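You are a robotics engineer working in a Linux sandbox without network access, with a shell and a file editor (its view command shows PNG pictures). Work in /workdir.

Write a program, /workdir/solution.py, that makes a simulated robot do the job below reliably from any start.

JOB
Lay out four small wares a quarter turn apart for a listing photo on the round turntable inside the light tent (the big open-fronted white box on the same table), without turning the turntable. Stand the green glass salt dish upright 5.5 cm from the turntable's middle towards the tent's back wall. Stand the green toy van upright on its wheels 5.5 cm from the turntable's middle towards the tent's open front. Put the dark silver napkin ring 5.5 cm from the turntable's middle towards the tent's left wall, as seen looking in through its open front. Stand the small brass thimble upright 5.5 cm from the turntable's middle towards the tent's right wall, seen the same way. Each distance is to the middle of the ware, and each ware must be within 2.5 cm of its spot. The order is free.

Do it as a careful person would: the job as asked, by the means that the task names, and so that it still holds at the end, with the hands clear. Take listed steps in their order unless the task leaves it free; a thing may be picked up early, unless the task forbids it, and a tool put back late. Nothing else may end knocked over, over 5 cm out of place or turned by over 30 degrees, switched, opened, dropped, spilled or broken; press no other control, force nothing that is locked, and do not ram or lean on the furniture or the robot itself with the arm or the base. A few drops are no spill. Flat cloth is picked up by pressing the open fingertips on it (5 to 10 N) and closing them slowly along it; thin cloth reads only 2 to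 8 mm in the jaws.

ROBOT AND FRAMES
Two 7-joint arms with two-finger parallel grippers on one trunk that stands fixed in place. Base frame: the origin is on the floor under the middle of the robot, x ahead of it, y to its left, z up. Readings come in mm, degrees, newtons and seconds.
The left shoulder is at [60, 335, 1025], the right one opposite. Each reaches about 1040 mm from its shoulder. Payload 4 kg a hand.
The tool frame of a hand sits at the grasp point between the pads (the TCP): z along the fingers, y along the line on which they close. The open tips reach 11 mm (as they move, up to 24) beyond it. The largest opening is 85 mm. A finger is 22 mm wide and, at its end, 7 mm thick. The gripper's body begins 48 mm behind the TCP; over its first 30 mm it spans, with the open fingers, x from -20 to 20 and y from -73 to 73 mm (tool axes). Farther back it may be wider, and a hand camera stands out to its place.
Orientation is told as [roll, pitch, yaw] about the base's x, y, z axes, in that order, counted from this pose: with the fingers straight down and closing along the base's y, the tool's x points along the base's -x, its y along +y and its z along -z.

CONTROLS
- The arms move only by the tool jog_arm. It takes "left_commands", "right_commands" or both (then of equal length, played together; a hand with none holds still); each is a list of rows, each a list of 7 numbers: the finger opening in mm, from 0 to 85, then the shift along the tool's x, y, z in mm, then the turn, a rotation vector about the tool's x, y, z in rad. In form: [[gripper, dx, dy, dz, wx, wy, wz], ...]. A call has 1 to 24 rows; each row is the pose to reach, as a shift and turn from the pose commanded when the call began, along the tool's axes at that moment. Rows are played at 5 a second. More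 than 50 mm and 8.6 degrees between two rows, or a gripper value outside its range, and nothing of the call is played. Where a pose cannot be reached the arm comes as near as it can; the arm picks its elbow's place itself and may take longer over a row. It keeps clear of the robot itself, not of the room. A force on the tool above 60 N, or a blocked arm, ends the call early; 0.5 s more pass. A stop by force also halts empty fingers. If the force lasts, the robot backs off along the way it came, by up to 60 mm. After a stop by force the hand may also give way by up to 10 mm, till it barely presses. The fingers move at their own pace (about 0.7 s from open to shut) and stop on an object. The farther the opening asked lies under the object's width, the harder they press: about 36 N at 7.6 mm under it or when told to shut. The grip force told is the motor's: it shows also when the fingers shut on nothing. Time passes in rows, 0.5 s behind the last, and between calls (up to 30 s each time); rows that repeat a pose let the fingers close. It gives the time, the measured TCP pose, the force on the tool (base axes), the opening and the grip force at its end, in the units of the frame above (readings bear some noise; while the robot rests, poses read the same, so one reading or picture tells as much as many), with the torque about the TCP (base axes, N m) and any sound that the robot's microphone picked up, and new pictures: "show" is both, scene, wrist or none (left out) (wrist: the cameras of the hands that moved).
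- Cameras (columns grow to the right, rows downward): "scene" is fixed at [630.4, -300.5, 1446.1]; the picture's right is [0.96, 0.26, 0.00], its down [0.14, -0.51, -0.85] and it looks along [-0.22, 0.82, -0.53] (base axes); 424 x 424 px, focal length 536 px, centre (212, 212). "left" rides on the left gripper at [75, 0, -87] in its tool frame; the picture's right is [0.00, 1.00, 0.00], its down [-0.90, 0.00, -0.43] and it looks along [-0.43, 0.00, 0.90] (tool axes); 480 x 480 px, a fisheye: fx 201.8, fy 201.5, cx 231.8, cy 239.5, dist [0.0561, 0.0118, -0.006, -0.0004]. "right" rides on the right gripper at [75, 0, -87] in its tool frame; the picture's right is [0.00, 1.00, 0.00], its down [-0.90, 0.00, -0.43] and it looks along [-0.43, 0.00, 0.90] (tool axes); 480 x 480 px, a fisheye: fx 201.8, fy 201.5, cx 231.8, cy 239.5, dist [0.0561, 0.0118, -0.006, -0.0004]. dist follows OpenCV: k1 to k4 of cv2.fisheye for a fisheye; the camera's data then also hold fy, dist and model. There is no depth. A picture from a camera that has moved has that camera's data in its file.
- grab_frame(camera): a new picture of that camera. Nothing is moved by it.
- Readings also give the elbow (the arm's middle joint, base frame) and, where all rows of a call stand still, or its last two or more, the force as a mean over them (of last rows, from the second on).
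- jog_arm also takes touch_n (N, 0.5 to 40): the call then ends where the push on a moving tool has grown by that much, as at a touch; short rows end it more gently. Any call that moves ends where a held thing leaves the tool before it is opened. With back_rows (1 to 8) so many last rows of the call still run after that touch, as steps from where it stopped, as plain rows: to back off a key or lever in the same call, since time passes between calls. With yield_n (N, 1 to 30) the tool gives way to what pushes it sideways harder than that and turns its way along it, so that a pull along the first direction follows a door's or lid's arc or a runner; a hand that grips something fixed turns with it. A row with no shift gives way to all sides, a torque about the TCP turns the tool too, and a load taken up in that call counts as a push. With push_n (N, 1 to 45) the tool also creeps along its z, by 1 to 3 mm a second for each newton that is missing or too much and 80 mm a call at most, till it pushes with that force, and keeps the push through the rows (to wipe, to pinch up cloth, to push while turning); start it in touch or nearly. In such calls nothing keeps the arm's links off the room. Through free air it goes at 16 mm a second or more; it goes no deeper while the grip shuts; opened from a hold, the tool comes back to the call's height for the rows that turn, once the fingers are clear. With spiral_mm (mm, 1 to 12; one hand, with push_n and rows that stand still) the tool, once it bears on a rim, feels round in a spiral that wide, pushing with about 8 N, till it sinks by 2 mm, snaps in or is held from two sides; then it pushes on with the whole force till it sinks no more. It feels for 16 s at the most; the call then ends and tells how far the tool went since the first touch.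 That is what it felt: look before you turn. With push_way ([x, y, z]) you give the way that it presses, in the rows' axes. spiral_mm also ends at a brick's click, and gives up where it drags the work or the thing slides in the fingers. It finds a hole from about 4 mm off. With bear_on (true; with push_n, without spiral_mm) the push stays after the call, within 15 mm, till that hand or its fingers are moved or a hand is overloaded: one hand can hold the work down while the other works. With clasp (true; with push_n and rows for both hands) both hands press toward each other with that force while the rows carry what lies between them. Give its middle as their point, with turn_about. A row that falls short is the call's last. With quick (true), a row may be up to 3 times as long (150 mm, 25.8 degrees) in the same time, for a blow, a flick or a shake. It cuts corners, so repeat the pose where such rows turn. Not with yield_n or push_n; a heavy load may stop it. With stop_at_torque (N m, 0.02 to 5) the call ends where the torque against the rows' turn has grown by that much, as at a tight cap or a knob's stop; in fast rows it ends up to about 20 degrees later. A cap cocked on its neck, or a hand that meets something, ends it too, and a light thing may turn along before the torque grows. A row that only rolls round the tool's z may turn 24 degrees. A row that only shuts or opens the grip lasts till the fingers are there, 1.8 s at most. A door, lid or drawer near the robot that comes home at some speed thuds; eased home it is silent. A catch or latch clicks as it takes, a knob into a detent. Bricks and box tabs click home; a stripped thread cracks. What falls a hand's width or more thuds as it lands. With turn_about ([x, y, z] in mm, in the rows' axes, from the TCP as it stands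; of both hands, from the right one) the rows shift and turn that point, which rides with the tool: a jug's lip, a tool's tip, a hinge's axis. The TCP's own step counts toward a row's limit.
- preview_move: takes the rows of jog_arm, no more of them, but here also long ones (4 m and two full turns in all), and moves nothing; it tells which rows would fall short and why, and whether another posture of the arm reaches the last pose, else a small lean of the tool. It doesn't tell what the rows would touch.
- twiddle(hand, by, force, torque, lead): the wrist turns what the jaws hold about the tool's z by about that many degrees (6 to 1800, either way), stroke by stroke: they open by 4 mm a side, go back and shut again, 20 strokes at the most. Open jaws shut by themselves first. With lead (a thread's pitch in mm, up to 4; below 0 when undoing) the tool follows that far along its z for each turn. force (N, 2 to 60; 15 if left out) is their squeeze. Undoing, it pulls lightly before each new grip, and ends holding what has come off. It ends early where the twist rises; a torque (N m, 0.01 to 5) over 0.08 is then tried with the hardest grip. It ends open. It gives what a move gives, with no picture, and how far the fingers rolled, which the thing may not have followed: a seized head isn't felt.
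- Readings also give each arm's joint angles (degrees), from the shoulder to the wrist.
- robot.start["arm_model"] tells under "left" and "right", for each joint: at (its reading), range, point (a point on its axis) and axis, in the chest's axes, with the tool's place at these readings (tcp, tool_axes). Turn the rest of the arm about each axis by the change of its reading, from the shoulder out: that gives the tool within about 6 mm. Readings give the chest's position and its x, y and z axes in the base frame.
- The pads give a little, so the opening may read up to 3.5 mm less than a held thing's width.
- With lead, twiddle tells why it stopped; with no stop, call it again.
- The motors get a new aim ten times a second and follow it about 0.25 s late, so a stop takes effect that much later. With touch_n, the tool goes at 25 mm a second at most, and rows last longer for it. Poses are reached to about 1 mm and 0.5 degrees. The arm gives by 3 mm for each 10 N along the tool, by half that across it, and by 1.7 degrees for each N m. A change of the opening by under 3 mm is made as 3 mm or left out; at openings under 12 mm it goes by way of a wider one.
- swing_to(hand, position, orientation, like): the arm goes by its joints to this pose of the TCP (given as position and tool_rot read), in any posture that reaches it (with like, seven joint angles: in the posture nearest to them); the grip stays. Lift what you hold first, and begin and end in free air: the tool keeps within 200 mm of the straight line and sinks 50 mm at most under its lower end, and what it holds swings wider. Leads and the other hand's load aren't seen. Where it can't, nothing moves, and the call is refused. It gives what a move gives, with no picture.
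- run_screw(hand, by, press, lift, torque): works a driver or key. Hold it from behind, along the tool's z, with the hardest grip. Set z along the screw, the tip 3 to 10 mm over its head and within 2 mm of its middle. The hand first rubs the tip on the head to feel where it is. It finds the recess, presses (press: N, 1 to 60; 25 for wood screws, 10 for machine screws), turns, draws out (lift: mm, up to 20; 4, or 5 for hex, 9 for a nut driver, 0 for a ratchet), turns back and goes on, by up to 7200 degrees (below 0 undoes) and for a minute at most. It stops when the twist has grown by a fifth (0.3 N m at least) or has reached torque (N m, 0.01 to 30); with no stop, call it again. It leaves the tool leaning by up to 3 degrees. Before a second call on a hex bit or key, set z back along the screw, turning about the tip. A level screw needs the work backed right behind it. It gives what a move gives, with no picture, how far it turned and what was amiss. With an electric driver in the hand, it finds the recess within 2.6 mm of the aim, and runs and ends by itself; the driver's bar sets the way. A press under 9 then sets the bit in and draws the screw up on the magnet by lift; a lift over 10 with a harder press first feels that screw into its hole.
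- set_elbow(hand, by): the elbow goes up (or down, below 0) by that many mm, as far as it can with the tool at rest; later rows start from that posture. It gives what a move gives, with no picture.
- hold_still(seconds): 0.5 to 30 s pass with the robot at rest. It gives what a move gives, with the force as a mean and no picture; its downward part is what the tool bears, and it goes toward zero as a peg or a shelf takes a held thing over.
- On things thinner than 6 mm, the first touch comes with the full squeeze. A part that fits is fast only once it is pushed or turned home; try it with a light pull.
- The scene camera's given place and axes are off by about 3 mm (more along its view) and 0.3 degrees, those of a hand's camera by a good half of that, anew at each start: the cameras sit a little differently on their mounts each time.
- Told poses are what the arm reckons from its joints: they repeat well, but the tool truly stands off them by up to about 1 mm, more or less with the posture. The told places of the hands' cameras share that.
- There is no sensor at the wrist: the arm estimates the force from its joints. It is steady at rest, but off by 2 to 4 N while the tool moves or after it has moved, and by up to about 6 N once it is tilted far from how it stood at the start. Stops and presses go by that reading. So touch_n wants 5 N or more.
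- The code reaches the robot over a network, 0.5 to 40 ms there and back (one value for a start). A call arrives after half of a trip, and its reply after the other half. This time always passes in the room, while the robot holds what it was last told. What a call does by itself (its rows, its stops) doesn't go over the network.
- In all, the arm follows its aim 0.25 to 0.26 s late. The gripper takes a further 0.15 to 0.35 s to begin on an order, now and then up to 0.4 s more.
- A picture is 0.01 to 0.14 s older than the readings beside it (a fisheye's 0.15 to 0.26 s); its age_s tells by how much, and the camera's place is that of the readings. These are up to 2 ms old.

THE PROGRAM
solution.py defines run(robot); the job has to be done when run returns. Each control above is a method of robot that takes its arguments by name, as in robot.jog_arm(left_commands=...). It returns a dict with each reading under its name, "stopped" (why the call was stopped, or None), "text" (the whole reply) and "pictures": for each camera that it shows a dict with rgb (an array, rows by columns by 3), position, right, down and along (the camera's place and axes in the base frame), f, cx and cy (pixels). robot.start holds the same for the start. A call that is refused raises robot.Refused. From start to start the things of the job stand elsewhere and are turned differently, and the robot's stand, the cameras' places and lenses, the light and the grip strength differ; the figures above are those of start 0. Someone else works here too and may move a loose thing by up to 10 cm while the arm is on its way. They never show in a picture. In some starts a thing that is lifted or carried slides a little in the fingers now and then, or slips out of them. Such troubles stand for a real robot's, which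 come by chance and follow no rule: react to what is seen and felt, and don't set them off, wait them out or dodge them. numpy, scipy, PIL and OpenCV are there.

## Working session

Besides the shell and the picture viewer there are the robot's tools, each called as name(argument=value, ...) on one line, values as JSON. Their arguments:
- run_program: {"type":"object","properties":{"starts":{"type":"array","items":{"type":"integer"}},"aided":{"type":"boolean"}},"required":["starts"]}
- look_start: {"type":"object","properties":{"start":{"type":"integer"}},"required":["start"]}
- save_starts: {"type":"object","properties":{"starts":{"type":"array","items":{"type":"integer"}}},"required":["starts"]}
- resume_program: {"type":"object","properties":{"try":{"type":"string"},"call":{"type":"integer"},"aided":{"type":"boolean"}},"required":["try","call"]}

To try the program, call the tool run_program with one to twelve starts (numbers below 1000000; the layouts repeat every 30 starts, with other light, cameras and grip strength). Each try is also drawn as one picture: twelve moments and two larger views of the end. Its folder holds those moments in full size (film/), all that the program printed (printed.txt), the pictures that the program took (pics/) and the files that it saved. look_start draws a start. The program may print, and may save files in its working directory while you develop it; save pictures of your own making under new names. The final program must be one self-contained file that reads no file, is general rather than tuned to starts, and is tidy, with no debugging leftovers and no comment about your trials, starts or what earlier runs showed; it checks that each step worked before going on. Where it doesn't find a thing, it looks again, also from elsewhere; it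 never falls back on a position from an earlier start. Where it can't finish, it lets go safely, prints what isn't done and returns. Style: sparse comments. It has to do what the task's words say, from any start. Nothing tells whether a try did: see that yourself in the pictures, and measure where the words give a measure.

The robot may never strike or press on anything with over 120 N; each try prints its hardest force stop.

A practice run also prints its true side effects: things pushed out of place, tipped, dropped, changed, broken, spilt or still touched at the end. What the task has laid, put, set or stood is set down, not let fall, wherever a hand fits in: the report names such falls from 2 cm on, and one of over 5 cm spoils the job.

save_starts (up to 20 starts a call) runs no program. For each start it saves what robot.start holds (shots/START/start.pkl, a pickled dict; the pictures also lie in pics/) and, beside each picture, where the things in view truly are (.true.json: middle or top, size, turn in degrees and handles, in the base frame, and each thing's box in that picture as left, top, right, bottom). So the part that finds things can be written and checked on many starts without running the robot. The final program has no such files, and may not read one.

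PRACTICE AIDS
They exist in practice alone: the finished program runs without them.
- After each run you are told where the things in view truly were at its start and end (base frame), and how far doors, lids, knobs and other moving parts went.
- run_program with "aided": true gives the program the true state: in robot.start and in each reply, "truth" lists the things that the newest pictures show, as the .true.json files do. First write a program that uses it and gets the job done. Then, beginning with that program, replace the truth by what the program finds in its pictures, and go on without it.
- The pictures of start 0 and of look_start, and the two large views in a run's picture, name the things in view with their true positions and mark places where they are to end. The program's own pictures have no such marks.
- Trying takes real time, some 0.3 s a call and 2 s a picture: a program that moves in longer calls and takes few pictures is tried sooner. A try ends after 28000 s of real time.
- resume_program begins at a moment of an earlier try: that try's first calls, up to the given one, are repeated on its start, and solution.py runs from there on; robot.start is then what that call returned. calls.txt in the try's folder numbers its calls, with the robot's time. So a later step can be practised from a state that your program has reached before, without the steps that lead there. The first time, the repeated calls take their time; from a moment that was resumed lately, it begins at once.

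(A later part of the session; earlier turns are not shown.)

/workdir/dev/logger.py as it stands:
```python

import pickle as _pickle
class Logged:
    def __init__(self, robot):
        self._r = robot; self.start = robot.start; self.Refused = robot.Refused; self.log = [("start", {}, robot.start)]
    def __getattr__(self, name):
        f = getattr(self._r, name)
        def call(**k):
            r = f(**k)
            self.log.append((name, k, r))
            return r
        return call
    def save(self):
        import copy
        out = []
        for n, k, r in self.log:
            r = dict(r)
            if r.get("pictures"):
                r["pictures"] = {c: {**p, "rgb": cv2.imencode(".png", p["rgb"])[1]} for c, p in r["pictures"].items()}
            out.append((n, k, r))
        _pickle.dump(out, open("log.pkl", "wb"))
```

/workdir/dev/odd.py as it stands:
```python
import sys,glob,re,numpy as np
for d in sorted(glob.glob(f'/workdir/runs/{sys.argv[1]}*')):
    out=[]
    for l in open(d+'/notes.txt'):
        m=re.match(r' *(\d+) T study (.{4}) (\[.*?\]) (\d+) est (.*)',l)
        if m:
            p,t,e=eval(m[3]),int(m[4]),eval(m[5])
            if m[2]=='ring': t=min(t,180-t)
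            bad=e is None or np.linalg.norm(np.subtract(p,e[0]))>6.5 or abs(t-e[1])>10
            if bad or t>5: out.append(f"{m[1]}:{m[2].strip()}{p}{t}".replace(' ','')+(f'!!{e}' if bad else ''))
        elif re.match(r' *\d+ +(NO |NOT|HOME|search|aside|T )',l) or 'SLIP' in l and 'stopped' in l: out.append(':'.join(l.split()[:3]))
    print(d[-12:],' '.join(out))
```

run_program(starts=[33,36,39,47,57,62], aided=true)

```text
start 33: the program ran to its end; ended at 655 s after 496 calls; force stops 0; side effects: none; picture: runs/018_start33/film.png
truly, at the start (base frame, mm): glass salt dish middle [364.0, 527.0, 814.0], turned -44.0 degrees; photo turntable top top [636.0, 608.0, 852.0], turned -45.0 degrees; silver napkin ring middle [350.0, 334.0, 812.0], turned 135.0 degrees; brass thimble middle [489.0, 172.0, 812.0], turned 73.0 degrees; toy van middle [507.0, 320.0, 817.0], turned -135.0 degrees; photo turntable middle [636.0, 608.0, 842.0], turned to -0.0 degrees (shut 0.0, open 180.0); tent light switch middle [396.0, 622.0, 836.0], turned to -7.0 degrees (shut -7.0, open 7.0); light tent middle [630.0, 602.0, 1015.0], turned -45.0 degrees; turntable switch middle [651.0, 368.0, 836.0], turned to -7.0 degrees (shut -7.0, open 7.0)
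truly, at the end (base frame, mm): glass salt dish middle [676.0, 648.0, 866.0], turned 157.0 degrees; photo turntable top top [636.0, 608.0, 852.0], turned -45.0 degrees; silver napkin ring middle [598.0, 649.0, 864.0], turned 102.0 degrees; brass thimble middle [676.0, 571.0, 864.0], turned 60.0 degrees; toy van middle [598.0, 571.0, 869.0], turned -135.0 degrees; photo turntable middle [636.0, 608.0, 842.0], turned to 0.1 degrees (shut 0.0, open 180.0); turntable switch middle [651.0, 368.0, 836.0], turned to -7.0 degrees (shut -7.0, open 7.0); tent light switch middle [396.0, 622.0, 836.0], turned to -7.0 degrees (shut -7.0, open 7.0); light tent middle [630.0, 602.0, 1015.0], turned -45.0 degrees
truly, parts that move: photo turntable turns from 0 (shut) to 180 (open) degrees: -0 at the start, -0 to 0.1 on the way, 0.1 at the end; tent light switch turns from -7 (shut) to 7 (open) degrees: -7 at the start, -7 to -7 on the way, -7 at the end; turntable switch turns from -7 (shut) to 7 (open) degrees: -7 at the start, -7 to -7 on the way, -7 at the end; ultraviolet box power switch turns from -7 (shut) to 7 (open) degrees: -7 at the start, -7 to -7 on the way, -7 at the end; ultraviolet box lid turns from 0 (shut) to 100 (open) degrees: -0 at the start, -0 to -0 on the way, -0 at the end
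All four wares are on their spots.

start 36: the program ran to its end; ended at 703 s after 558 calls; force stops 0; side effects: none; picture: runs/018_start36/film.png
truly, at the start (base frame, mm): glass salt dish middle [438.0, 482.0, 814.0], turned -53.0 degrees; photo turntable top top [672.0, 643.0, 852.0], turned -45.0 degrees; silver napkin ring middle [383.0, 437.0, 812.0], turned 135.0 degrees; brass thimble middle [603.0, 296.0, 812.0], turned 89.0 degrees; toy van middle [519.0, 361.0, 817.0], turned -135.0 degrees; photo turntable middle [672.0, 643.0, 842.0], turned to -0.0 degrees (shut 0.0, open 180.0); tent light switch middle [432.0, 658.0, 836.0], turned to -7.0 degrees (shut -7.0, open 7.0); turntable switch middle [686.0, 403.0, 836.0], turned to -7.0 degrees (shut -7.0, open 7.0); light tent middle [665.0, 637.0, 1015.0], turned -45.0 degrees
truly, at the end (base frame, mm): glass salt dish middle [710.0, 685.0, 866.0], turned 157.0 degrees; photo turntable top top [672.0, 643.0, 852.0], turned -45.0 degrees; silver napkin ring middle [634.0, 687.0, 864.0], turned 100.0 degrees; brass thimble middle [712.0, 609.0, 864.0], turned -84.0 degrees; toy van middle [634.0, 608.0, 869.0], turned -135.0 degrees; photo turntable middle [672.0, 643.0, 842.0], turned to 0.5 degrees (shut 0.0, open 180.0); turntable switch middle [686.0, 403.0, 836.0], turned to -7.0 degrees (shut -7.0, open 7.0); tent light switch middle [432.0, 658.0, 836.0], turned to -7.0 degrees (shut -7.0, open 7.0); light tent middle [665.0, 637.0, 1015.0], turned -45.0 degrees
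truly, parts that move: photo turntable turns from 0 (shut) to 180 (open) degrees: -0 at the start, -0 to 0.5 on the way, 0.5 at the end; tent light switch turns from -7 (shut) to 7 (open) degrees: -7 at the start, -7 to -7 on the way, -7 at the end; turntable switch turns from -7 (shut) to 7 (open) degrees: -7 at the start, -7 to -7 on the way, -7 at the end; ultraviolet box power switch turns from -7 (shut) to 7 (open) degrees: -7 at the start, -7 to -7 on the way, -7 at the end; ultraviolet box lid turns from 0 (shut) to 100 (open) degrees: -0 at the start, -0 to -0 on the way, -0 at the end
All four wares are on their spots.

start 39: the program ran to its end; ended at 680 s after 550 calls; force stops 0; side effects: none; picture: runs/018_start39/film.png
truly, at the start (base frame, mm): glass salt dish middle [369.0, 462.0, 814.0], turned 50.0 degrees; photo turntable top top [672.0, 643.0, 852.0], turned -45.0 degrees; silver napkin ring middle [453.0, 364.0, 812.0], turned -132.0 degrees; brass thimble middle [587.0, 382.0, 812.0], turned 4.0 degrees; toy van middle [569.0, 187.0, 817.0], turned -135.0 degrees; photo turntable middle [672.0, 643.0, 842.0], turned to -0.0 degrees (shut 0.0, open 180.0); tent light switch middle [432.0, 658.0, 836.0], turned to -7.0 degrees (shut -7.0, open 7.0); light tent middle [665.0, 637.0, 1015.0], turned -45.0 degrees; turntable switch middle [686.0, 403.0, 836.0], turned to -7.0 degrees (shut -7.0, open 7.0)
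truly, at the end (base frame, mm): glass salt dish middle [713.0, 686.0, 866.0], turned 50.0 degrees; photo turntable top top [672.0, 643.0, 852.0], turned -45.0 degrees; silver napkin ring middle [636.0, 685.0, 864.0], turned -146.0 degrees; brass thimble middle [714.0, 606.0, 864.0], turned -24.0 degrees; toy van middle [636.0, 606.0, 869.0], turned -135.0 degrees; photo turntable middle [672.0, 643.0, 842.0], turned to 0.1 degrees (shut 0.0, open 180.0); turntable switch middle [686.0, 403.0, 836.0], turned to -7.0 degrees (shut -7.0, open 7.0); tent light switch middle [432.0, 658.0, 836.0], turned to -7.0 degrees (shut -7.0, open 7.0); light tent middle [665.0, 637.0, 1015.0], turned -45.0 degrees
truly, parts that move: photo turntable turns from 0 (shut) to 180 (open) degrees: -0 at the start, -0.1 to 0.2 on the way, 0.1 at the end; tent light switch turns from -7 (shut) to 7 (open) degrees: -7 at the start, -7 to -7 on the way, -7 at the end; turntable switch turns from -7 (shut) to 7 (open) degrees: -7 at the start, -7 to -7 on the way, -7 at the end; ultraviolet box power switch turns from -7 (shut) to 7 (open) degrees: -7 at the start, -7 to -7 on the way, -7 at the end; ultraviolet box lid turns from 0 (shut) to 100 (open) degrees: -0 at the start, -0 to -0 on the way, -0 at the end
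All four wares are on their spots.

start 47: the program ran to its end; ended at 645 s after 503 calls; force stops 0; side effects: none; picture: runs/018_start47/film.png
truly, at the start (base frame, mm): glass salt dish middle [641.0, -482.0, 814.0], turned 46.0 degrees; photo turntable top top [714.0, -743.0, 852.0], turned -135.0 degrees; silver napkin ring middle [467.0, -516.0, 812.0], turned -50.0 degrees; brass thimble middle [450.0, -848.0, 812.0], turned -15.0 degrees; toy van middle [339.0, -610.0, 817.0], turned 135.0 degrees; photo turntable middle [714.0, -743.0, 842.0], turned to -0.0 degrees (shut 0.0, open 180.0); turntable switch middle [474.0, -757.0, 836.0], turned to -7.0 degrees (shut -7.0, open 7.0); light tent middle [708.0, -736.0, 1015.0], turned -135.0 degrees; tent light switch middle [728.0, -502.0, 836.0], turned to -7.0 degrees (shut -7.0, open 7.0); ultraviolet box power switch middle [430.0, -968.0, 860.0], turned to -7.0 degrees (shut -7.0, open 7.0); microwave door middle [573.0, 270.0, 993.0], turned to 0.0 degrees (shut 0.0, open 100.0); microwave timer dial middle [716.0, 88.0, 949.0], turned to -0.0 degrees (shut 0.0, open 300.0)
truly, at the end (base frame, mm): glass salt dish middle [755.0, -783.0, 866.0], turned 64.0 degrees; photo turntable top top [714.0, -743.0, 852.0], turned -135.0 degrees; silver napkin ring middle [756.0, -705.0, 864.0], turned -57.0 degrees; brass thimble middle [677.0, -782.0, 864.0], turned -20.0 degrees; toy van middle [679.0, -704.0, 869.0], turned 135.0 degrees; photo turntable middle [714.0, -743.0, 842.0], turned to -0.1 degrees (shut 0.0, open 180.0); turntable switch middle [474.0, -757.0, 836.0], turned to -7.0 degrees (shut -7.0, open 7.0); tent light switch middle [728.0, -502.0, 836.0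], turned to -7.0 degrees (shut -7.0, open 7.0); microwave door middle [573.0, 270.0, 993.0], turned to 0.0 degrees (shut 0.0, open 100.0); microwave timer dial middle [716.0, 88.0, 949.0], turned to -0.0 degrees (shut 0.0, open 300.0); light tent middle [708.0, -736.0, 1015.0], turned -135.0 degrees
truly, parts that move: photo turntable turns from 0 (shut) to 180 (open) degrees: -0 at the start, -0.1 to -0 on the way, -0.1 at the end; turntable switch turns from -7 (shut) to 7 (open) degrees: -7 at the start, -7 to -7 on the way, -7 at the end; tent light switch turns from -7 (shut) to 7 (open) degrees: -7 at the start, -7 to -7 on the way, -7 at the end; ultraviolet box power switch turns from -7 (shut) to 7 (open) degrees: -7 at the start, -7 to -7 on the way, -7 at the end; microwave door turns from 0 (shut) to 100 (open) degrees: 0 at the start, 0 to 0 on the way, 0 at the end; microwave timer dial turns from 0 (shut) to 300 (open) degrees: -0 at the start, -0 to -0 on the way, -0 at the end; ultraviolet box lid turns from 0 (shut) to 100 (open) degrees: -0 at the start, -0 to -0 on the way, -0 at the end
All four wares are on their spots.

start 57: the program ran to its end; ended at 936 s after 742 calls; force stops 0; side effects: none; picture: runs/018_start57/film.png
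truly, at the start (base frame, mm): glass salt dish middle [457.0, -370.0, 814.0], turned -46.0 degrees; photo turntable top top [643.0, -743.0, 852.0], turned -135.0 degrees; silver napkin ring middle [444.0, -556.0, 812.0], turned -48.0 degrees; brass thimble middle [406.0, -624.0, 812.0], turned 48.0 degrees; toy van middle [303.0, -645.0, 817.0], turned 135.0 degrees; photo turntable middle [643.0, -743.0, 842.0], turned to -0.0 degrees (shut 0.0, open 180.0); microwave power dial middle [645.0, 88.0, 1046.0], turned to 180.0 degrees (shut 0.0, open 180.0); microwave timer dial middle [645.0, 88.0, 949.0], turned to -0.0 degrees (shut 0.0, open 300.0); turntable switch middle [403.0, -757.0, 836.0], turned to -7.0 degrees (shut -7.0, open 7.0); microwave door middle [502.0, 270.0, 993.0], turned to 0.0 degrees (shut 0.0, open 100.0); tent light switch middle [658.0, -502.0, 836.0], turned to -7.0 degrees (shut -7.0, open 7.0)
truly, at the end (base frame, mm): glass salt dish middle [690.0, -786.0, 866.0], turned 112.0 degrees; photo turntable top top [643.0, -743.0, 852.0], turned -134.0 degrees; silver napkin ring middle [685.0, -703.0, 864.0], turned -56.0 degrees; brass thimble middle [608.0, -782.0, 864.0], turned -169.0 degrees; toy van middle [606.0, -703.0, 869.0], turned 135.0 degrees; photo turntable middle [643.0, -743.0, 842.0], turned to 0.5 degrees (shut 0.0, open 180.0); turntable switch middle [403.0, -757.0, 836.0], turned to -7.0 degrees (shut -7.0, open 7.0); microwave power dial middle [645.0, 88.0, 1046.0], turned to 180.0 degrees (shut 0.0, open 180.0); microwave timer dial middle [645.0, 88.0, 949.0], turned to -0.0 degrees (shut 0.0, open 300.0); tent light switch middle [658.0, -503.0, 836.0], turned to -7.0 degrees (shut -7.0, open 7.0);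 microwave door middle [502.0, 270.0, 993.0], turned to 0.0 degrees (shut 0.0, open 100.0); light tent middle [637.0, -736.0, 1015.0], turned -135.0 degrees
truly, parts that move: photo turntable turns from 0 (shut) to 180 (open) degrees: -0 at the start, -0 to 0.5 on the way, 0.5 at the end; microwave power dial turns from 0 (shut) to 180 (open) degrees: 180 at the start, 180 to 180 on the way, 180 at the end; microwave timer dial turns from 0 (shut) to 300 (open) degrees: -0 at the start, -0 to -0 on the way, -0 at the end; turntable switch turns from -7 (shut) to 7 (open) degrees: -7 at the start, -7 to -7 on the way, -7 at the end; microwave door turns from 0 (shut) to 100 (open) degrees: 0 at the start, 0 to 0 on the way, 0 at the end; tent light switch turns from -7 (shut) to 7 (open) degrees: -7 at the start, -7 to -7 on the way, -7 at the end; ultraviolet box power switch turns from -7 (shut) to 7 (open) degrees: -7 at the start, -7 to -7 on the way, -7 at the end; ultraviolet box lid turns from 0 (shut) to 100 (open) degrees: -0 at the start, -0 to -0 on the way, -0 at the end
All four wares are on their spots.

start 62: the program ran to its end; ended at 571 s after 485 calls; force stops 0; side effects: none; picture: runs/018_start62/film.png
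truly, at the start (base frame, mm): glass salt dish middle [343.0, 497.0, 814.0], turned -134.0 degrees; photo turntable top top [672.0, 643.0, 852.0], turned -45.0 degrees; silver napkin ring middle [382.0, 393.0, 812.0], turned 45.0 degrees; brass thimble middle [765.0, 231.0, 812.0], turned -154.0 degrees; toy van middle [536.0, 375.0, 817.0], turned -135.0 degrees; photo turntable middle [672.0, 643.0, 842.0], turned to -0.0 degrees (shut 0.0, open 180.0); tent light switch middle [432.0, 658.0, 836.0], turned to -7.0 degrees (shut -7.0, open 7.0)
truly, at the end (base frame, mm): glass salt dish middle [712.0, 682.0, 866.0], turned 103.0 degrees; photo turntable top top [672.0, 643.0, 852.0], turned -45.0 degrees; silver napkin ring middle [633.0, 681.0, 864.0], turned 11.0 degrees; brass thimble middle [711.0, 604.0, 864.0], turned -169.0 degrees; toy van middle [633.0, 604.0, 869.0], turned -135.0 degrees; photo turntable middle [672.0, 643.0, 842.0], turned to -0.3 degrees (shut 0.0, open 180.0); turntable switch middle [686.0, 403.0, 836.0], turned to -7.0 degrees (shut -7.0, open 7.0); tent light switch middle [432.0, 658.0, 836.0], turned to -7.0 degrees (shut -7.0, open 7.0); light tent middle [665.0, 637.0, 1015.0], turned -45.0 degrees
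truly, parts that move: photo turntable turns from 0 (shut) to 180 (open) degrees: -0 at the start, -0.8 to -0 on the way, -0.3 at the end; tent light switch turns from -7 (shut) to 7 (open) degrees: -7 at the start, -7 to -7 on the way, -7 at the end; turntable switch turns from -7 (shut) to 7 (open) degrees: -7 at the start, -7 to -7 on the way, -7 at the end; ultraviolet box power switch turns from -7 (shut) to 7 (open) degrees: -7 at the start, -7 to -7 on the way, -7 at the end; ultraviolet box lid turns from 0 (shut) to 100 (open) degrees: -0 at the start, -0 to -0 on the way, -0 at the end
All four wares are on their spots.
```

```bash
cd /workdir/dev; python odd.py 018
```

```text
/018_start33 57:dish[-20,-89,874]66 74:dish[-80,-300,822]66 284:mble[99,-242,809]97 293:mble[99,-242,809]97 312:mble[1,-302,809]97 425:van[-5,-133,860]17
/018_start36 82:dish[-11,-133,852]66 267:mble[33,-216,809]97 284:mble[-40,-300,809]97 328:mble[60,-144,839]97 333:SLIP:[ 347:mble[63,-225,809]97 364:mble[-44,-304,809]97 394:SLIP:[ 420:SLIP:[
/018_start39 230:mble[56,-173,842]0!!([57, -174, 844], 15) 273:mble[56,-206,809]97!!([57, -209, 812], 85) 319:mble[73,-118,839]97 350:SLIP:[ 393:SLIP:[ 434:van[-1,-127,861]19 477:van[2,-233,833]21 482:SLIP:[ 508:SLIP:[
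/018_start47 318:van[5,-236,832]20 361:van[26,-260,818]90 380:van[-41,-300,846]90 384:NO:GRIP 397:van[-41,-302,846]90 401:NO:CARRY 412:van[-42,-304,846]90 458:van[-4,-223,835]24
/018_start57 30:dish[13,-262,827]143!!([10, -264, 814], 0) 39:dish[13,-262,827]143!!([11, -263, 814], 0) 54:dish[13,-262,827]143!!([11, -262, 814], 0) 69:dish[13,-262,827]143!!([12, -262, 814], 0) 95:dish[-25,-227,822]66 99:NO:GRIP 110:dish[-29,-228,822]66 115:NO:GRIP 129:dish[-34,-230,822]66 134:NO:GRIP 145:dish[-41,-233,822]66 148:NO:GRIP 159:dish[-41,-233,822]66 163:NO:GRIP 174:dish[-45,-234,822]66 177:NO:GRIP 188:dish[-45,-234,822]66 191:NO:GRIP 202:dish[-45,-234,822]66 207:NOT:ARRIVED 231:SLIP:[ 257:SLIP:[ 283:SLIP:[ 309:SLIP:[ 445:SLIP:[-57. 528:mble[54,-166,839]97 534:SLIP:[ 551:mble[-89,-317,809]97 559:mble[-79,-301,812]0!!None 559:search:brass 629:SLIP:[ 696:van[0,-124,863]22
/018_start62 94:SLIP:[ 328:SLIP:[ 396:van[0,-121,863]22 440:van[0,-144,858]15
```

```bash
cd /workdir/dev; ls; cat build.sh; wc -l p*.py; cat p0_geo.py p1_arm.py
```

```text
a.pkl
b.pkl
build.sh
cal.pkl
common.py
data.py
devtail.py
explore.py
f.sh
kin.py
logger.py
m.png
m2.png
m2.py
m_left0.png
m_left1.png
m_scene0.png
m_scene1.png
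mk_ring.py
motion.py
odd.py
ov.py
p0_geo.py
p1_arm.py
p2_tent.py
p3_ware.py
p4_see.py
p5_old.txt
p5_plan.py
p6_job.py
p6_job_aided.py
ring.pkl
show.sh
sim.txt
summ.py
t_a.py
t_all.py
t_b.py
t_cal.py
t_cal2.py
t_cal3.py
t_col.py
t_col2.py
t_crop.py
t_crop2.py
t_ik.py
t_j.py
t_loc.py
t_log.py
t_other.py
t_plan.py
t_ring.py
t_ring2.py
t_ring3.py
t_see.py
t_see2.py
t_sim.py
t_tent.py
t_top.py
t_v0.py
vis_tent.py
x_drop.py
x_res.py
x_slide.py
x_swing.py
x_tip.py
x_turn.py
cd /workdir/dev
cat p0_geo.py p1_arm.py p2_tent.py p3_ware.py p4_see.py p5_plan.py p6_job.py logger.py devtail.py $1 > ../solution.py
python -c "import ast;ast.parse(open('../solution.py').read())"
  168 p0_geo.py
  107 p1_arm.py
  126 p2_tent.py
   69 p3_ware.py
  181 p4_see.py
  207 p5_plan.py
  273 p6_job.py
  124 p6_job_aided.py
 1255 total
"""Lays out four wares a quarter turn apart on the turntable of a light tent.

Work frame (mm): origin on the floor under the turntable's middle, x towards the tent's right wall,
y towards its back wall, z up. A pose of the hand is (x, y, z, heading, lean), angles in degrees.
"""
import itertools
from collections import namedtuple
from contextlib import contextmanager

import cv2
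import numpy as np
from scipy import ndimage, optimize
from scipy.spatial.transform import Rotation

TABLE, SILL, DECK = 800.0, 830.0, 852.0
DECK_RADIUS = 100.0
PORCH = -235.0
HOVER = 65.0
LOW_BOXES = np.array([
    [[-268, -435, 760], [1200, 200, TABLE]],
    [[-220, -190, TABLE], [220, 173, SILL]],
    [[-193, -177, SILL], [-167, -143, 841]],
    [[167, -177, SILL], [193, -143, 841]],
    [[310, -50, TABLE], [700, 150, 930]],
    [[600, -435, TABLE], [900, 150, 930]],
], float)
WALLS = np.array([
    [[-221, -134, SILL], [-209, 173, 1217]],
    [[209, -134, SILL], [221, 173, 1217]],
    [[-221, 160, SILL], [221, 173, 1217]],
    [[-221, -14, 1205], [221, 173, 1230]],
], float)
UP = np.array([0.0, 0.0, 1.0])
FINGERS_DOWN = np.diag([-1.0, 1.0, -1.0])
HAND_EYE = np.array([75.0, 0.0, -87.0])
HAND_EYE_AXES = np.array([[0, 1, 0], [-0.903, 0, -0.43], [-0.43, 0, 0.903]])
HUB = (50, -400, 1020, 90, 15)
ELBOW_UP = np.array([0.0, -5, 0, 115, 12, 58, -50])
SEARCH_POSES = [(50, -440, 1030, 90, 12), (320, -330, 990, 90, 20), (-130, -370, 990, 90, 15), (0, -120, 1000, 90, 25),
                (100, -370, 960, 90, 10), (-90, -20, 980, 90, 25), (90, -20, 980, 90, 25)]
CHECK_POSES = [(0, -70, 945, 90, 25), (-80, -120, 940, 90, 25), (80, -120, 940, 90, 25)]


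class Stuck(Exception):
    pass


def turn(axis, degrees):
    x, y, z = axis
    k = np.array([[0, -z, y], [z, 0, -x], [-y, x, 0.0]])
    a = np.radians(degrees)
    return np.eye(3) + np.sin(a) * k + (1 - np.cos(a)) * k @ k


def unit(vectors):
    return vectors / (np.linalg.norm(vectors, axis=-1, keepdims=True) + 1e-9)


def wrap(degrees, period=360.0):
    return (degrees + period / 2) % period - period / 2


def bearing(vector):
    return np.degrees(np.arctan2(vector[1], vector[0]))


def box(xs, ys, zs):
    return np.array([(x, y, z) for x in xs for y in ys for z in zs], float)


def grid(xs, ys, z):
    x, y = np.meshgrid(xs, ys)
    return np.stack([x, y, np.full(x.shape, float(z))], -1)


def circle(radius, z, count=24):
    a = np.linspace(0, 2 * np.pi, count, endpoint=False)
    return np.c_[radius * np.cos(a), radius * np.sin(a), np.full(count, z)]


def outside(beyond):
    """Signed distance to a solid, from how far a point lies beyond each pair of its faces."""
    return np.linalg.norm(np.maximum(beyond, 0), axis=-1) + np.minimum(beyond.max(-1), 0)


def box_gap(points, boxes):
    points = points[..., None, :]
    return outside(np.maximum(boxes[:, 0] - points, points - boxes[:, 1])).min(-1)


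def furniture_gap(points):
    deck = outside(np.stack([np.hypot(points[..., 0], points[..., 1]) - DECK_RADIUS, points[..., 2] - DECK], -1))
    return np.minimum(box_gap(points, LOW_BOXES), deck)


def level(points):
    """Height of the surface under each point."""
    x, y = points[..., 0], points[..., 1]
    return np.select([np.hypot(x, y) < DECK_RADIUS, (abs(x) < 220) & (y > -190)], [DECK, SILL], TABLE)


class Frame:
    def __init__(self, x=0.0, y=0.0, yaw=0.0):
        self.place(x, y, yaw)

    def place(self, x, y, yaw):
        self.origin = np.array([x, y, 0.0])
        self.axes = turn(UP, yaw)

    def point(self, base_point):
        return (np.asarray(base_point, float) - self.origin) @ self.axes

    def vector(self, base_vector):
        return np.asarray(base_vector, float) @ self.axes


def tool_axes(heading, lean):
    """The camera's side of the hand faces `heading`, and the fingers point that way by `lean`."""
    return turn(UP, heading + 180) @ turn((0, 1, 0), lean) @ FINGERS_DOWN


def finger_reach(opening):
    return np.sqrt(57.15 ** 2 - (opening / 2 - 4.9) ** 2) - 32.5


def hand_spheres(opening):
    """(x, y, z, radius) in the tool's frame."""
    tip, half = finger_reach(opening), opening / 2
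    spheres = [(0, 0, -70, 26), (0, 0, -135, 44), (80, 0, -97, 24), (55, 0, -112, 18), (-42, 0, -98, 32)]
    spheres += [(0, 0, z, 44) for z in (-170, -205, -240, -275)] + [(0, 0, -310, 50)]
    for s in (-1, 1):
        spheres += [(x, s * (half + 3.5), tip - z, 4) for x in (-7.5, 0, 7.5) for z in (3.5, 12, 20, 28)]
        spheres += [(x, s * (half + 9), tip - 38, 9) for x in (-6, 6)]
        spheres += [(x, s * (half + 20), tip - 48, 11) for x in (-7, 7)]
        spheres += [(0, s * (half / 2 + 38), tip / 2 - 60, 17), (0, s * (half / 5 + 50), -82, 19),
                    (0, s * 12, -100, 38), (62, s * 25, -155, 28)]
    return np.array(spheres, float)


def hand_outline(opening):
    """Convex pieces that cover the fingers in the hand's own picture."""
    tip, half = finger_reach(opening), opening / 2
    parts = []
    for s in (-1, 1):
        knuckle = box((-19, 19), (s * half, s * (half + 26)), (tip - 50, tip - 43))
        parts += [box((-11, 11), (s * half, s * (half + 8)), (tip - 38, tip)),
                  np.vstack([knuckle, box((-8, 8), (s * (half + 4), s * (half + 15)), (tip - 20,))]),
                  np.vstack([knuckle, box((-19, 19), (s * 6, s * 70), (-85,))])]
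    return parts


def placed(spheres, poses):
    """The spheres' middles at each pose."""
    return np.array([spheres[:, :3] @ tool_axes(*pose[3:]).T + pose[:3] for pose in poses])


def raised(pose, by):
    return pose + (0, 0, by, 0, 0)


def steps(start, stops, pace=40.0):
    poses = []
    for stop in stops:
        change = stop - start
        count = int(np.ceil(max(np.linalg.norm(change[:3]) / pace, np.linalg.norm(change[3:]) / 7.5) - 1e-6))
        poses += [start + change * i / count for i in range(1, count + 1)]
        start = stop
    return np.array(poses or [start])


class Arm:
    def __init__(self, robot, side, frame):
        self.robot, self.side, self.frame = robot, side, frame
        self.model = {key: np.array(value) for key, value in robot.start["arm_model"][side].items()}
        self.reply = robot.start
        self.opening = 85.0
        self.aim = self.measured()

    def read(self, name):
        return np.array(self.reply[f"{self.side}_{name}"], float)

    def joints(self):
        return self.read("joint angles")

    def is_twisted(self):
        joints = self.joints()
        return abs(joints[2]) > 80 or joints[5] < 0

    def shoulder(self):
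        return self.frame.point(self.reply["chest position"] + self.model["point"][1])

    def measured(self):
        return self.read("position"), Rotation.from_euler("xyz", self.read("tool_rot"), True).as_matrix() @ FINGERS_DOWN

    def pose(self):
        axes = self.frame.axes.T @ self.aim[1]
        return np.array([*self.frame.point(self.aim[0]), bearing(axes[:, 1]) + 90, bearing((-axes[2, 2], axes[2, 0]))])

    def in_base(self, pose):
        return self.frame.origin + self.frame.axes @ pose[:3], self.frame.axes @ tool_axes(*pose[3:])

    def rows(self, poses):
        point, axes = self.aim
        return [[float(self.opening), *((to - point) @ axes).tolist(),
                 *Rotation.from_matrix(axes.T @ to_axes).as_rotvec().tolist()]
                for to, to_axes in map(self.in_base, poses)]

    def move(self, poses, **options):
        """Plays the poses; False if the arm was stopped or fell short."""
        for part in np.array_split(poses, -(-len(poses) // 22)):
            self.reply = self.robot.jog_arm(**{f"{self.side}_commands": self.rows(part)}, show="none", **options)
            self.aim = self.in_base(part[-1])
            point, axes = self.measured()
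            askew = Rotation.from_matrix(axes.T @ self.aim[1]).magnitude()
            if self.reply["stopped"] or np.linalg.norm(point - self.aim[0]) > 6 or askew > 0.05:
                self.aim = point, axes
                return False
        return True

    def go(self, *stops, pace=40.0, **options):
        start = self.pose()
        start[3] = stops[0][3] + wrap(start[3] - stops[0][3])
        return self.move(steps(start, stops, pace), **options)

    def set_fingers(self, opening):
        self.opening = float(np.clip(opening, 0, 85))
        self.move(np.array([self.pose()] * 3))

    def swing(self, pose, joints):
        """Takes up the posture nearest to `joints`, if the arm can get there."""
        point, axes = self.in_base(pose)
        angles = Rotation.from_matrix(axes @ FINGERS_DOWN.T).as_euler("xyz", True)
        try:
            self.reply = self.robot.swing_to(hand=self.side, position=point.tolist(), orientation=angles.tolist(),
                                             like=joints.tolist())
        except self.robot.Refused:
            return
        self.aim = self.measured()

    def links(self, joints):
        """Points on the joints' axes, those axes, and the tool's place and axes."""
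        spin, shift = self.frame.axes.T, self.frame.point(self.reply["chest position"])
        points, axes = [], []
        for point, axis, change in zip(self.model["point"], self.model["axis"], joints - self.model["at"]):
            points.append(spin @ point + shift)
            axes.append(spin @ axis)
            step = turn(axis, change)
            shift = shift + spin @ (point - step @ point)
            spin = spin @ step
        return np.array(points), np.array(axes), spin @ self.model["tcp"] + shift, spin @ self.model["tool_axes"].T

    def limbs(self, joints):
        """Middles of spheres of 50 mm that cover the arm from the shoulder to the wrist."""
        points, axes, _, _ = self.links(joints)
        return np.vstack([np.linspace(points[1], points[3], 8), np.linspace(points[3], points[5], 8),
                          points[5] + np.outer((-28, 28), axes[5])])

    def follow(self, joints, poses):
        """The joint angles that the arm goes through along the poses, or None if it can't follow them."""
        track = []
        for pose in poses:
            wanted = tool_axes(*pose[3:])
            for _ in range(8):
                points, axes, point, tool = self.links(joints)
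                error = np.r_[(pose[:3] - point) / 300, Rotation.from_matrix(wanted @ tool.T).as_rotvec()]
                if np.linalg.norm(error) < 0.01:
                    break
                slope = np.vstack([np.cross(axes, point - points).T / 300, axes.T])
                joints = joints + np.degrees(slope.T @ np.linalg.solve(slope @ slope.T + 1e-3 * np.eye(6), error))
            else:
                return None
            if (joints < self.model["range"][:, 0] + 2).any() or (joints > self.model["range"][:, 1] - 2).any():
                return None
            track.append(joints)
        return np.array(track)
```

```bash
cd /workdir/dev; cat p5_plan.py
```

```text
Transfer = namedtuple("Transfer", "opening width take put middle axes")


class Planner:
    def __init__(self, arm, things, idle):
        self.arm, self.things = arm, things
        points, _, tool, _ = idle.links(idle.joints())
        self.other_arm = np.vstack([idle.limbs(idle.joints()), np.linspace(points[5], tool, 6)])

    def others(self, but):
        return [thing for thing in self.things if thing is not but and thing.middle is not None]

    def low_gap(self, spheres, poses, but=None):
        points = placed(spheres, poses)
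        gaps = [furniture_gap(points)] + [thing.gap(points) for thing in self.others(but)]
        return (np.min(gaps, 0) - spheres[:, 3]).min(1)

    def tall_gap(self, points, radii):
        other_arm = np.linalg.norm(points[..., None, :] - self.other_arm, axis=-1).min(-1) - 90
        return (np.minimum(box_gap(points, WALLS), other_arm) - radii).min()

    def side_gap(self, opening, pose, ware):
        """Room for the hand as it comes down to `pose`, leaving out the ware and what that stands on."""
        spheres = hand_spheres(opening)
        points, radii = placed(spheres, [raised(pose, z) for z in (0, 8, 16, 30, 50, 80)]), spheres[:, 3]
        low, floor = furniture_gap(points) - radii, points[..., 2] - radii - level(points)
        low = np.where((radii < 5) & (low > floor - 0.01) & (floor > 1), np.inf, low)
        others = [(thing.gap(points) - radii).min() for thing in self.others(ware)]
        return min(low.min(), self.tall_gap(points, radii) - 4, *others)

    def track(self, joints, poses, spheres):
        """The arm's joint angles after the poses, or None if it can't get by."""
        if self.tall_gap(placed(spheres, poses), spheres[:, 3]) < 5:
            return None
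        track = self.arm.follow(joints, poses)
        if track is None or self.tall_gap(np.array([self.arm.limbs(joints) for joints in track]), 50) < 10:
            return None
        return track[-1]

    def over_things(self, poses, spheres, held):
        """The poses, raised to clear low things; a load goes just so high that the fingers couldn't drag it if it fell."""
        poses, near = poses.copy(), np.arange(len(poses))
        room = 2 * held.half[2] - 5 if held else 22
        for _ in range(100):
            near = near[self.low_gap(spheres, poses[near], held) < room]
            if not len(near):
                way = np.r_[0, np.cumsum(np.linalg.norm(np.diff(poses[:, :2], axis=0), axis=1) + 3)]
                heights = ndimage.maximum_filter1d(poses[:, 2], 3)
                poses[:, 2] = (heights - 0.8 * abs(way - way[:, None])).max(1)
                return poses
            poses[near, 2] += 2
        return None

    def ways(self, start, goal, spheres, held=None):
        """Runs of poses from start to goal, in and out of the tent by its front."""
        pace = 20.0 if held else 40.0
        swing = wrap(goal[3] - start[3])
        for change in [swing] + [swing - 360 * np.sign(swing)] * int(abs(swing) > 40):
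            end = np.array([*goal[:3], start[3] + change, goal[4]])
            first, last = (np.array([pose[0], min(pose[1], PORCH), *pose[2:]]) for pose in (start, end))
            hub = [np.array([40, -330, max(start[2], end[2]), *pose[3:]]) for pose in (start, end)]
            vias = [[first, last], [first, np.r_[last[:3], first[3:]], last], [first, np.r_[first[:3], last[3:]], last],
                    [first, *hub, last]]
            if np.linalg.norm(end[:2] - start[:2]) < 130 or min(start[1], end[1]) > PORCH and abs(start[0] - end[0]) < 200:
                vias.insert(0, [])
            for via in vias:
                poses = self.over_things(np.vstack([start, steps(start, via + [end], pace)]), spheres, held)
                if poses is not None:
                    yield steps(start, list(poses), pace + 5)

    def route(self, joints, start, goal, spheres, held=None):
        """The first way that the arm can follow and its joint angles at the end, or None."""
        for poses in self.ways(start, goal, spheres, held):
            after = self.track(joints, poses, spheres)
            if after is not None:
                return poses, after
        return None

    def reach_cost(self, pose):
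        reach = np.linalg.norm(pose[:3] - 310 * tool_axes(*pose[3:])[:, 2] - self.arm.shoulder())
        return np.inf if not 262 < reach < 722 else max(340 - reach, reach - 680, 0) / 4

    def holds(self, ware, tilting):
        """(cost, heading, lean when taking, lean when setting down); `tilting` turns the ware towards upright."""
        top = ware.axes[:, 2]
        if not ware.is_round:
            headings = bearing(ware.axes[:, 1] if abs(ware.axes[2, 1]) < 0.72 else top) + np.array((90, -90))
        elif abs(top[2]) > 0.99:
            headings = range(0, 360, 15)
        else:
            headings = bearing(top) + np.array((0, 180) if tilting else (0, 180, 25, -25, 155, -155, 90, -90))
        for heading in headings:
            if is_upright(ware.axes):
                yield from ((2 * rank + 20 * (lean < 0), heading, lean, lean) for rank, lean in enumerate(ware.leans))
                continue
            x, y, z = top @ turn(UP, heading + 180)
            if not tilting:
                swings = [(30 * abs(y), 0)]
            elif abs(y) < 0.4 and z > -0.2:
                swings = [(0, bearing((z, -x)))]
            else:
                swings = [(30, 90), (30, -90)]
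            for (cost, swing), lean in itertools.product(swings, range(-45, 56, 5)):
                if -47 < lean + swing < 57:
                    yield cost + abs(lean + swing / 2 - (5 if abs(swing) > 45 else 20)) / 3, heading, lean, lean + swing

    def grip_pose(self, ware, depth, heading, lean, put_lean):
        """The fingertips pass the ware's grip point by `depth`, but stay off the surface at both leans."""
        axes, corners = tool_axes(heading, lean), ware.corners()
        tip = ware.middle + ware.grip * ware.axes[:, 2] + depth * axes[:, 2]
        across = (corners - tip) @ axes[:, 1]
        tip += axes[:, 1] * (across.min() + across.max()) / 2
        for angle in (put_lean, lean):
            up = axes @ tool_axes(heading, angle)[2]
            tip += up * max(0, ((corners - tip) @ up).min() + 2.5 + 11 * abs(np.sin(np.radians(angle))))
        return np.ptp(across), np.array([*(tip - finger_reach(np.ptp(across)) * axes[:, 2]), heading, lean])

    def grips(self, ware, tilting):
        """(cost, opening, width, pose to take the ware at, lean to set it down with), the best first."""
        here, options = self.arm.pose(), []
        for cost, heading, lean, put_lean in self.holds(ware, tilting):
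            cost += abs(wrap(heading - (90 if lean >= 0 else 270))) / 15
            cost += sum(12 for failed in ware.failed_grips if np.linalg.norm(wrap(failed - (heading, lean))) < 25)
            for shallow, depth in ((0, ware.depth), (25, ware.depth / 3)):
                width, take = self.grip_pose(ware, depth, heading, lean, put_lean)
                if np.isinf(self.reach_cost(take)):
                    break
                openings = np.minimum(width + np.array((24, 16, 11)), 85)
                gaps = np.array([self.side_gap(opening, take, ware) for opening in openings])
                crowding = np.where(gaps > 1.5, 2 * np.maximum(12 - gaps, 0) + (0, 4, 8), np.inf)
                if np.isfinite(crowding.min()):
                    if np.linalg.norm(here[:2] - take[:2]) < 40:
                        cost += min(4, np.linalg.norm(wrap(here[3:] - take[3:])) / 2)
                    cost += shallow + self.reach_cost(take) + crowding.min()
                    options.append((cost, openings[crowding.argmin()], width, take, put_lean))
                    break
        return sorted(options, key=lambda option: option[0])

    def clear_spots(self, ware):
        """The two best free places on the table before the tent."""
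        spots = grid(np.arange(-120, 201, 40), (-330, -300), TABLE + 15).reshape(-1, 3)
        room = np.min([np.full(len(spots), 95.0)] + [thing.gap(spots) for thing in self.others(ware)], 0)
        spots = spots[np.argsort(np.linalg.norm(spots - ware.middle, axis=1) - 6 * room), :2]
        return spots[0], next(spot for spot in spots if np.linalg.norm(spot - spots[0]) > 70)

    def transfers(self, ware, spots, spin, opening, width, take, lean):
        """Ways to set down a ware taken at `take`, turned by `spin` if that is given; the best first."""
        ahead = 90 if lean >= 0 else 270
        headings = ahead + np.array((0, -20, 20, -45, 45, -90, 90)) if spin is None else [take[3] + spin]
        options = []
        for spot, heading in itertools.product(spots, headings):
            change = tool_axes(heading, lean) @ tool_axes(*take[3:]).T
            axes = change @ ware.axes
            middle = np.array([*spot, level(spot) + ware.height(axes)])
            put = np.array([*(middle + change @ (take[:3] - ware.middle)), heading, lean])
            corners = ware.hull @ axes.T + middle
            gap = min([self.side_gap(min(width + 14, 85), put, ware)] + [t.gap(corners).min() for t in self.others(ware)])
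            cost = abs(wrap(heading - ahead)) / 5 + 2 * max(8 - gap, 0) + self.reach_cost(put)
            if gap > 1.5 and np.isfinite(cost):
                options.append((cost, Transfer(opening, width, take, put, middle, axes)))
        return [transfer for _, transfer in sorted(options, key=lambda option: option[0])]

    def carry(self, joints, ware, transfer):
        load = (ware.corners() - transfer.take[:3]) @ tool_axes(*transfer.take[3:])
        spheres = np.vstack([hand_spheres(transfer.width), np.c_[load, np.zeros(len(load))]])
        return self.route(joints, transfer.take, transfer.put, spheres, ware)

    def plan(self, ware, spots, tilting=False, spin=None):
        """A transfer to one of the spots that the arm can do from where it is, or None."""
        for _, opening, width, take, lean in self.grips(ware, tilting)[:40]:
            transfers, spheres = self.transfers(ware, spots, spin, opening, width, take, lean), hand_spheres(opening)
            there = transfers and self.route(self.arm.joints(), self.arm.pose(), raised(take, HOVER), spheres)
            joints = self.track(there[1], steps(raised(take, HOVER), [take]), spheres) if there else None
            for transfer in transfers[:4] if joints is not None else []:
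                carry = self.carry(joints, ware, transfer)
                if carry and self.track(carry[1], [transfer.put, raised(transfer.put, HOVER)], spheres) is not None:
                    return transfer
        return None

    def next_move(self, ware):
        """To its spot if the ware is upright; else one that rights it, or lays it so that it can be righted."""
        if is_upright(ware.axes):
            return self.plan(ware, [ware.spot])
        spots = self.clear_spots(ware)
        righting = self.plan(ware, spots, tilting=True)
        moving = None if righting else self.plan(ware, spots)
        for spot, spin in itertools.product(spots, (0, 45, -45, 90, -90, 135, -135, 180) if moving else ()):
            with ware.supposed(np.array([*spot, TABLE + ware.height(ware.axes)]), turn(UP, spin) @ ware.axes):
                helps = self.plan(ware, spots, tilting=True)
            transfer = helps and self.plan(ware, [spot], spin=spin)
            if transfer:
                return transfer
        return righting or moving

    def make_room(self, blocked, wares):
        """Another ware and a transfer that takes it out of the blocked one's way, or None."""
        for ware in wares:
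            if ware is not blocked and ware.middle is not None and min(
                    np.linalg.norm(ware.middle[:2] - point) for point in (blocked.middle[:2], blocked.spot)) < 130:
                with ware.supposed(None, ware.axes):
                    helps = self.next_move(blocked)
                transfer = helps and self.plan(ware, self.clear_spots(ware))
                if transfer:
                    return ware, transfer
        return None
```

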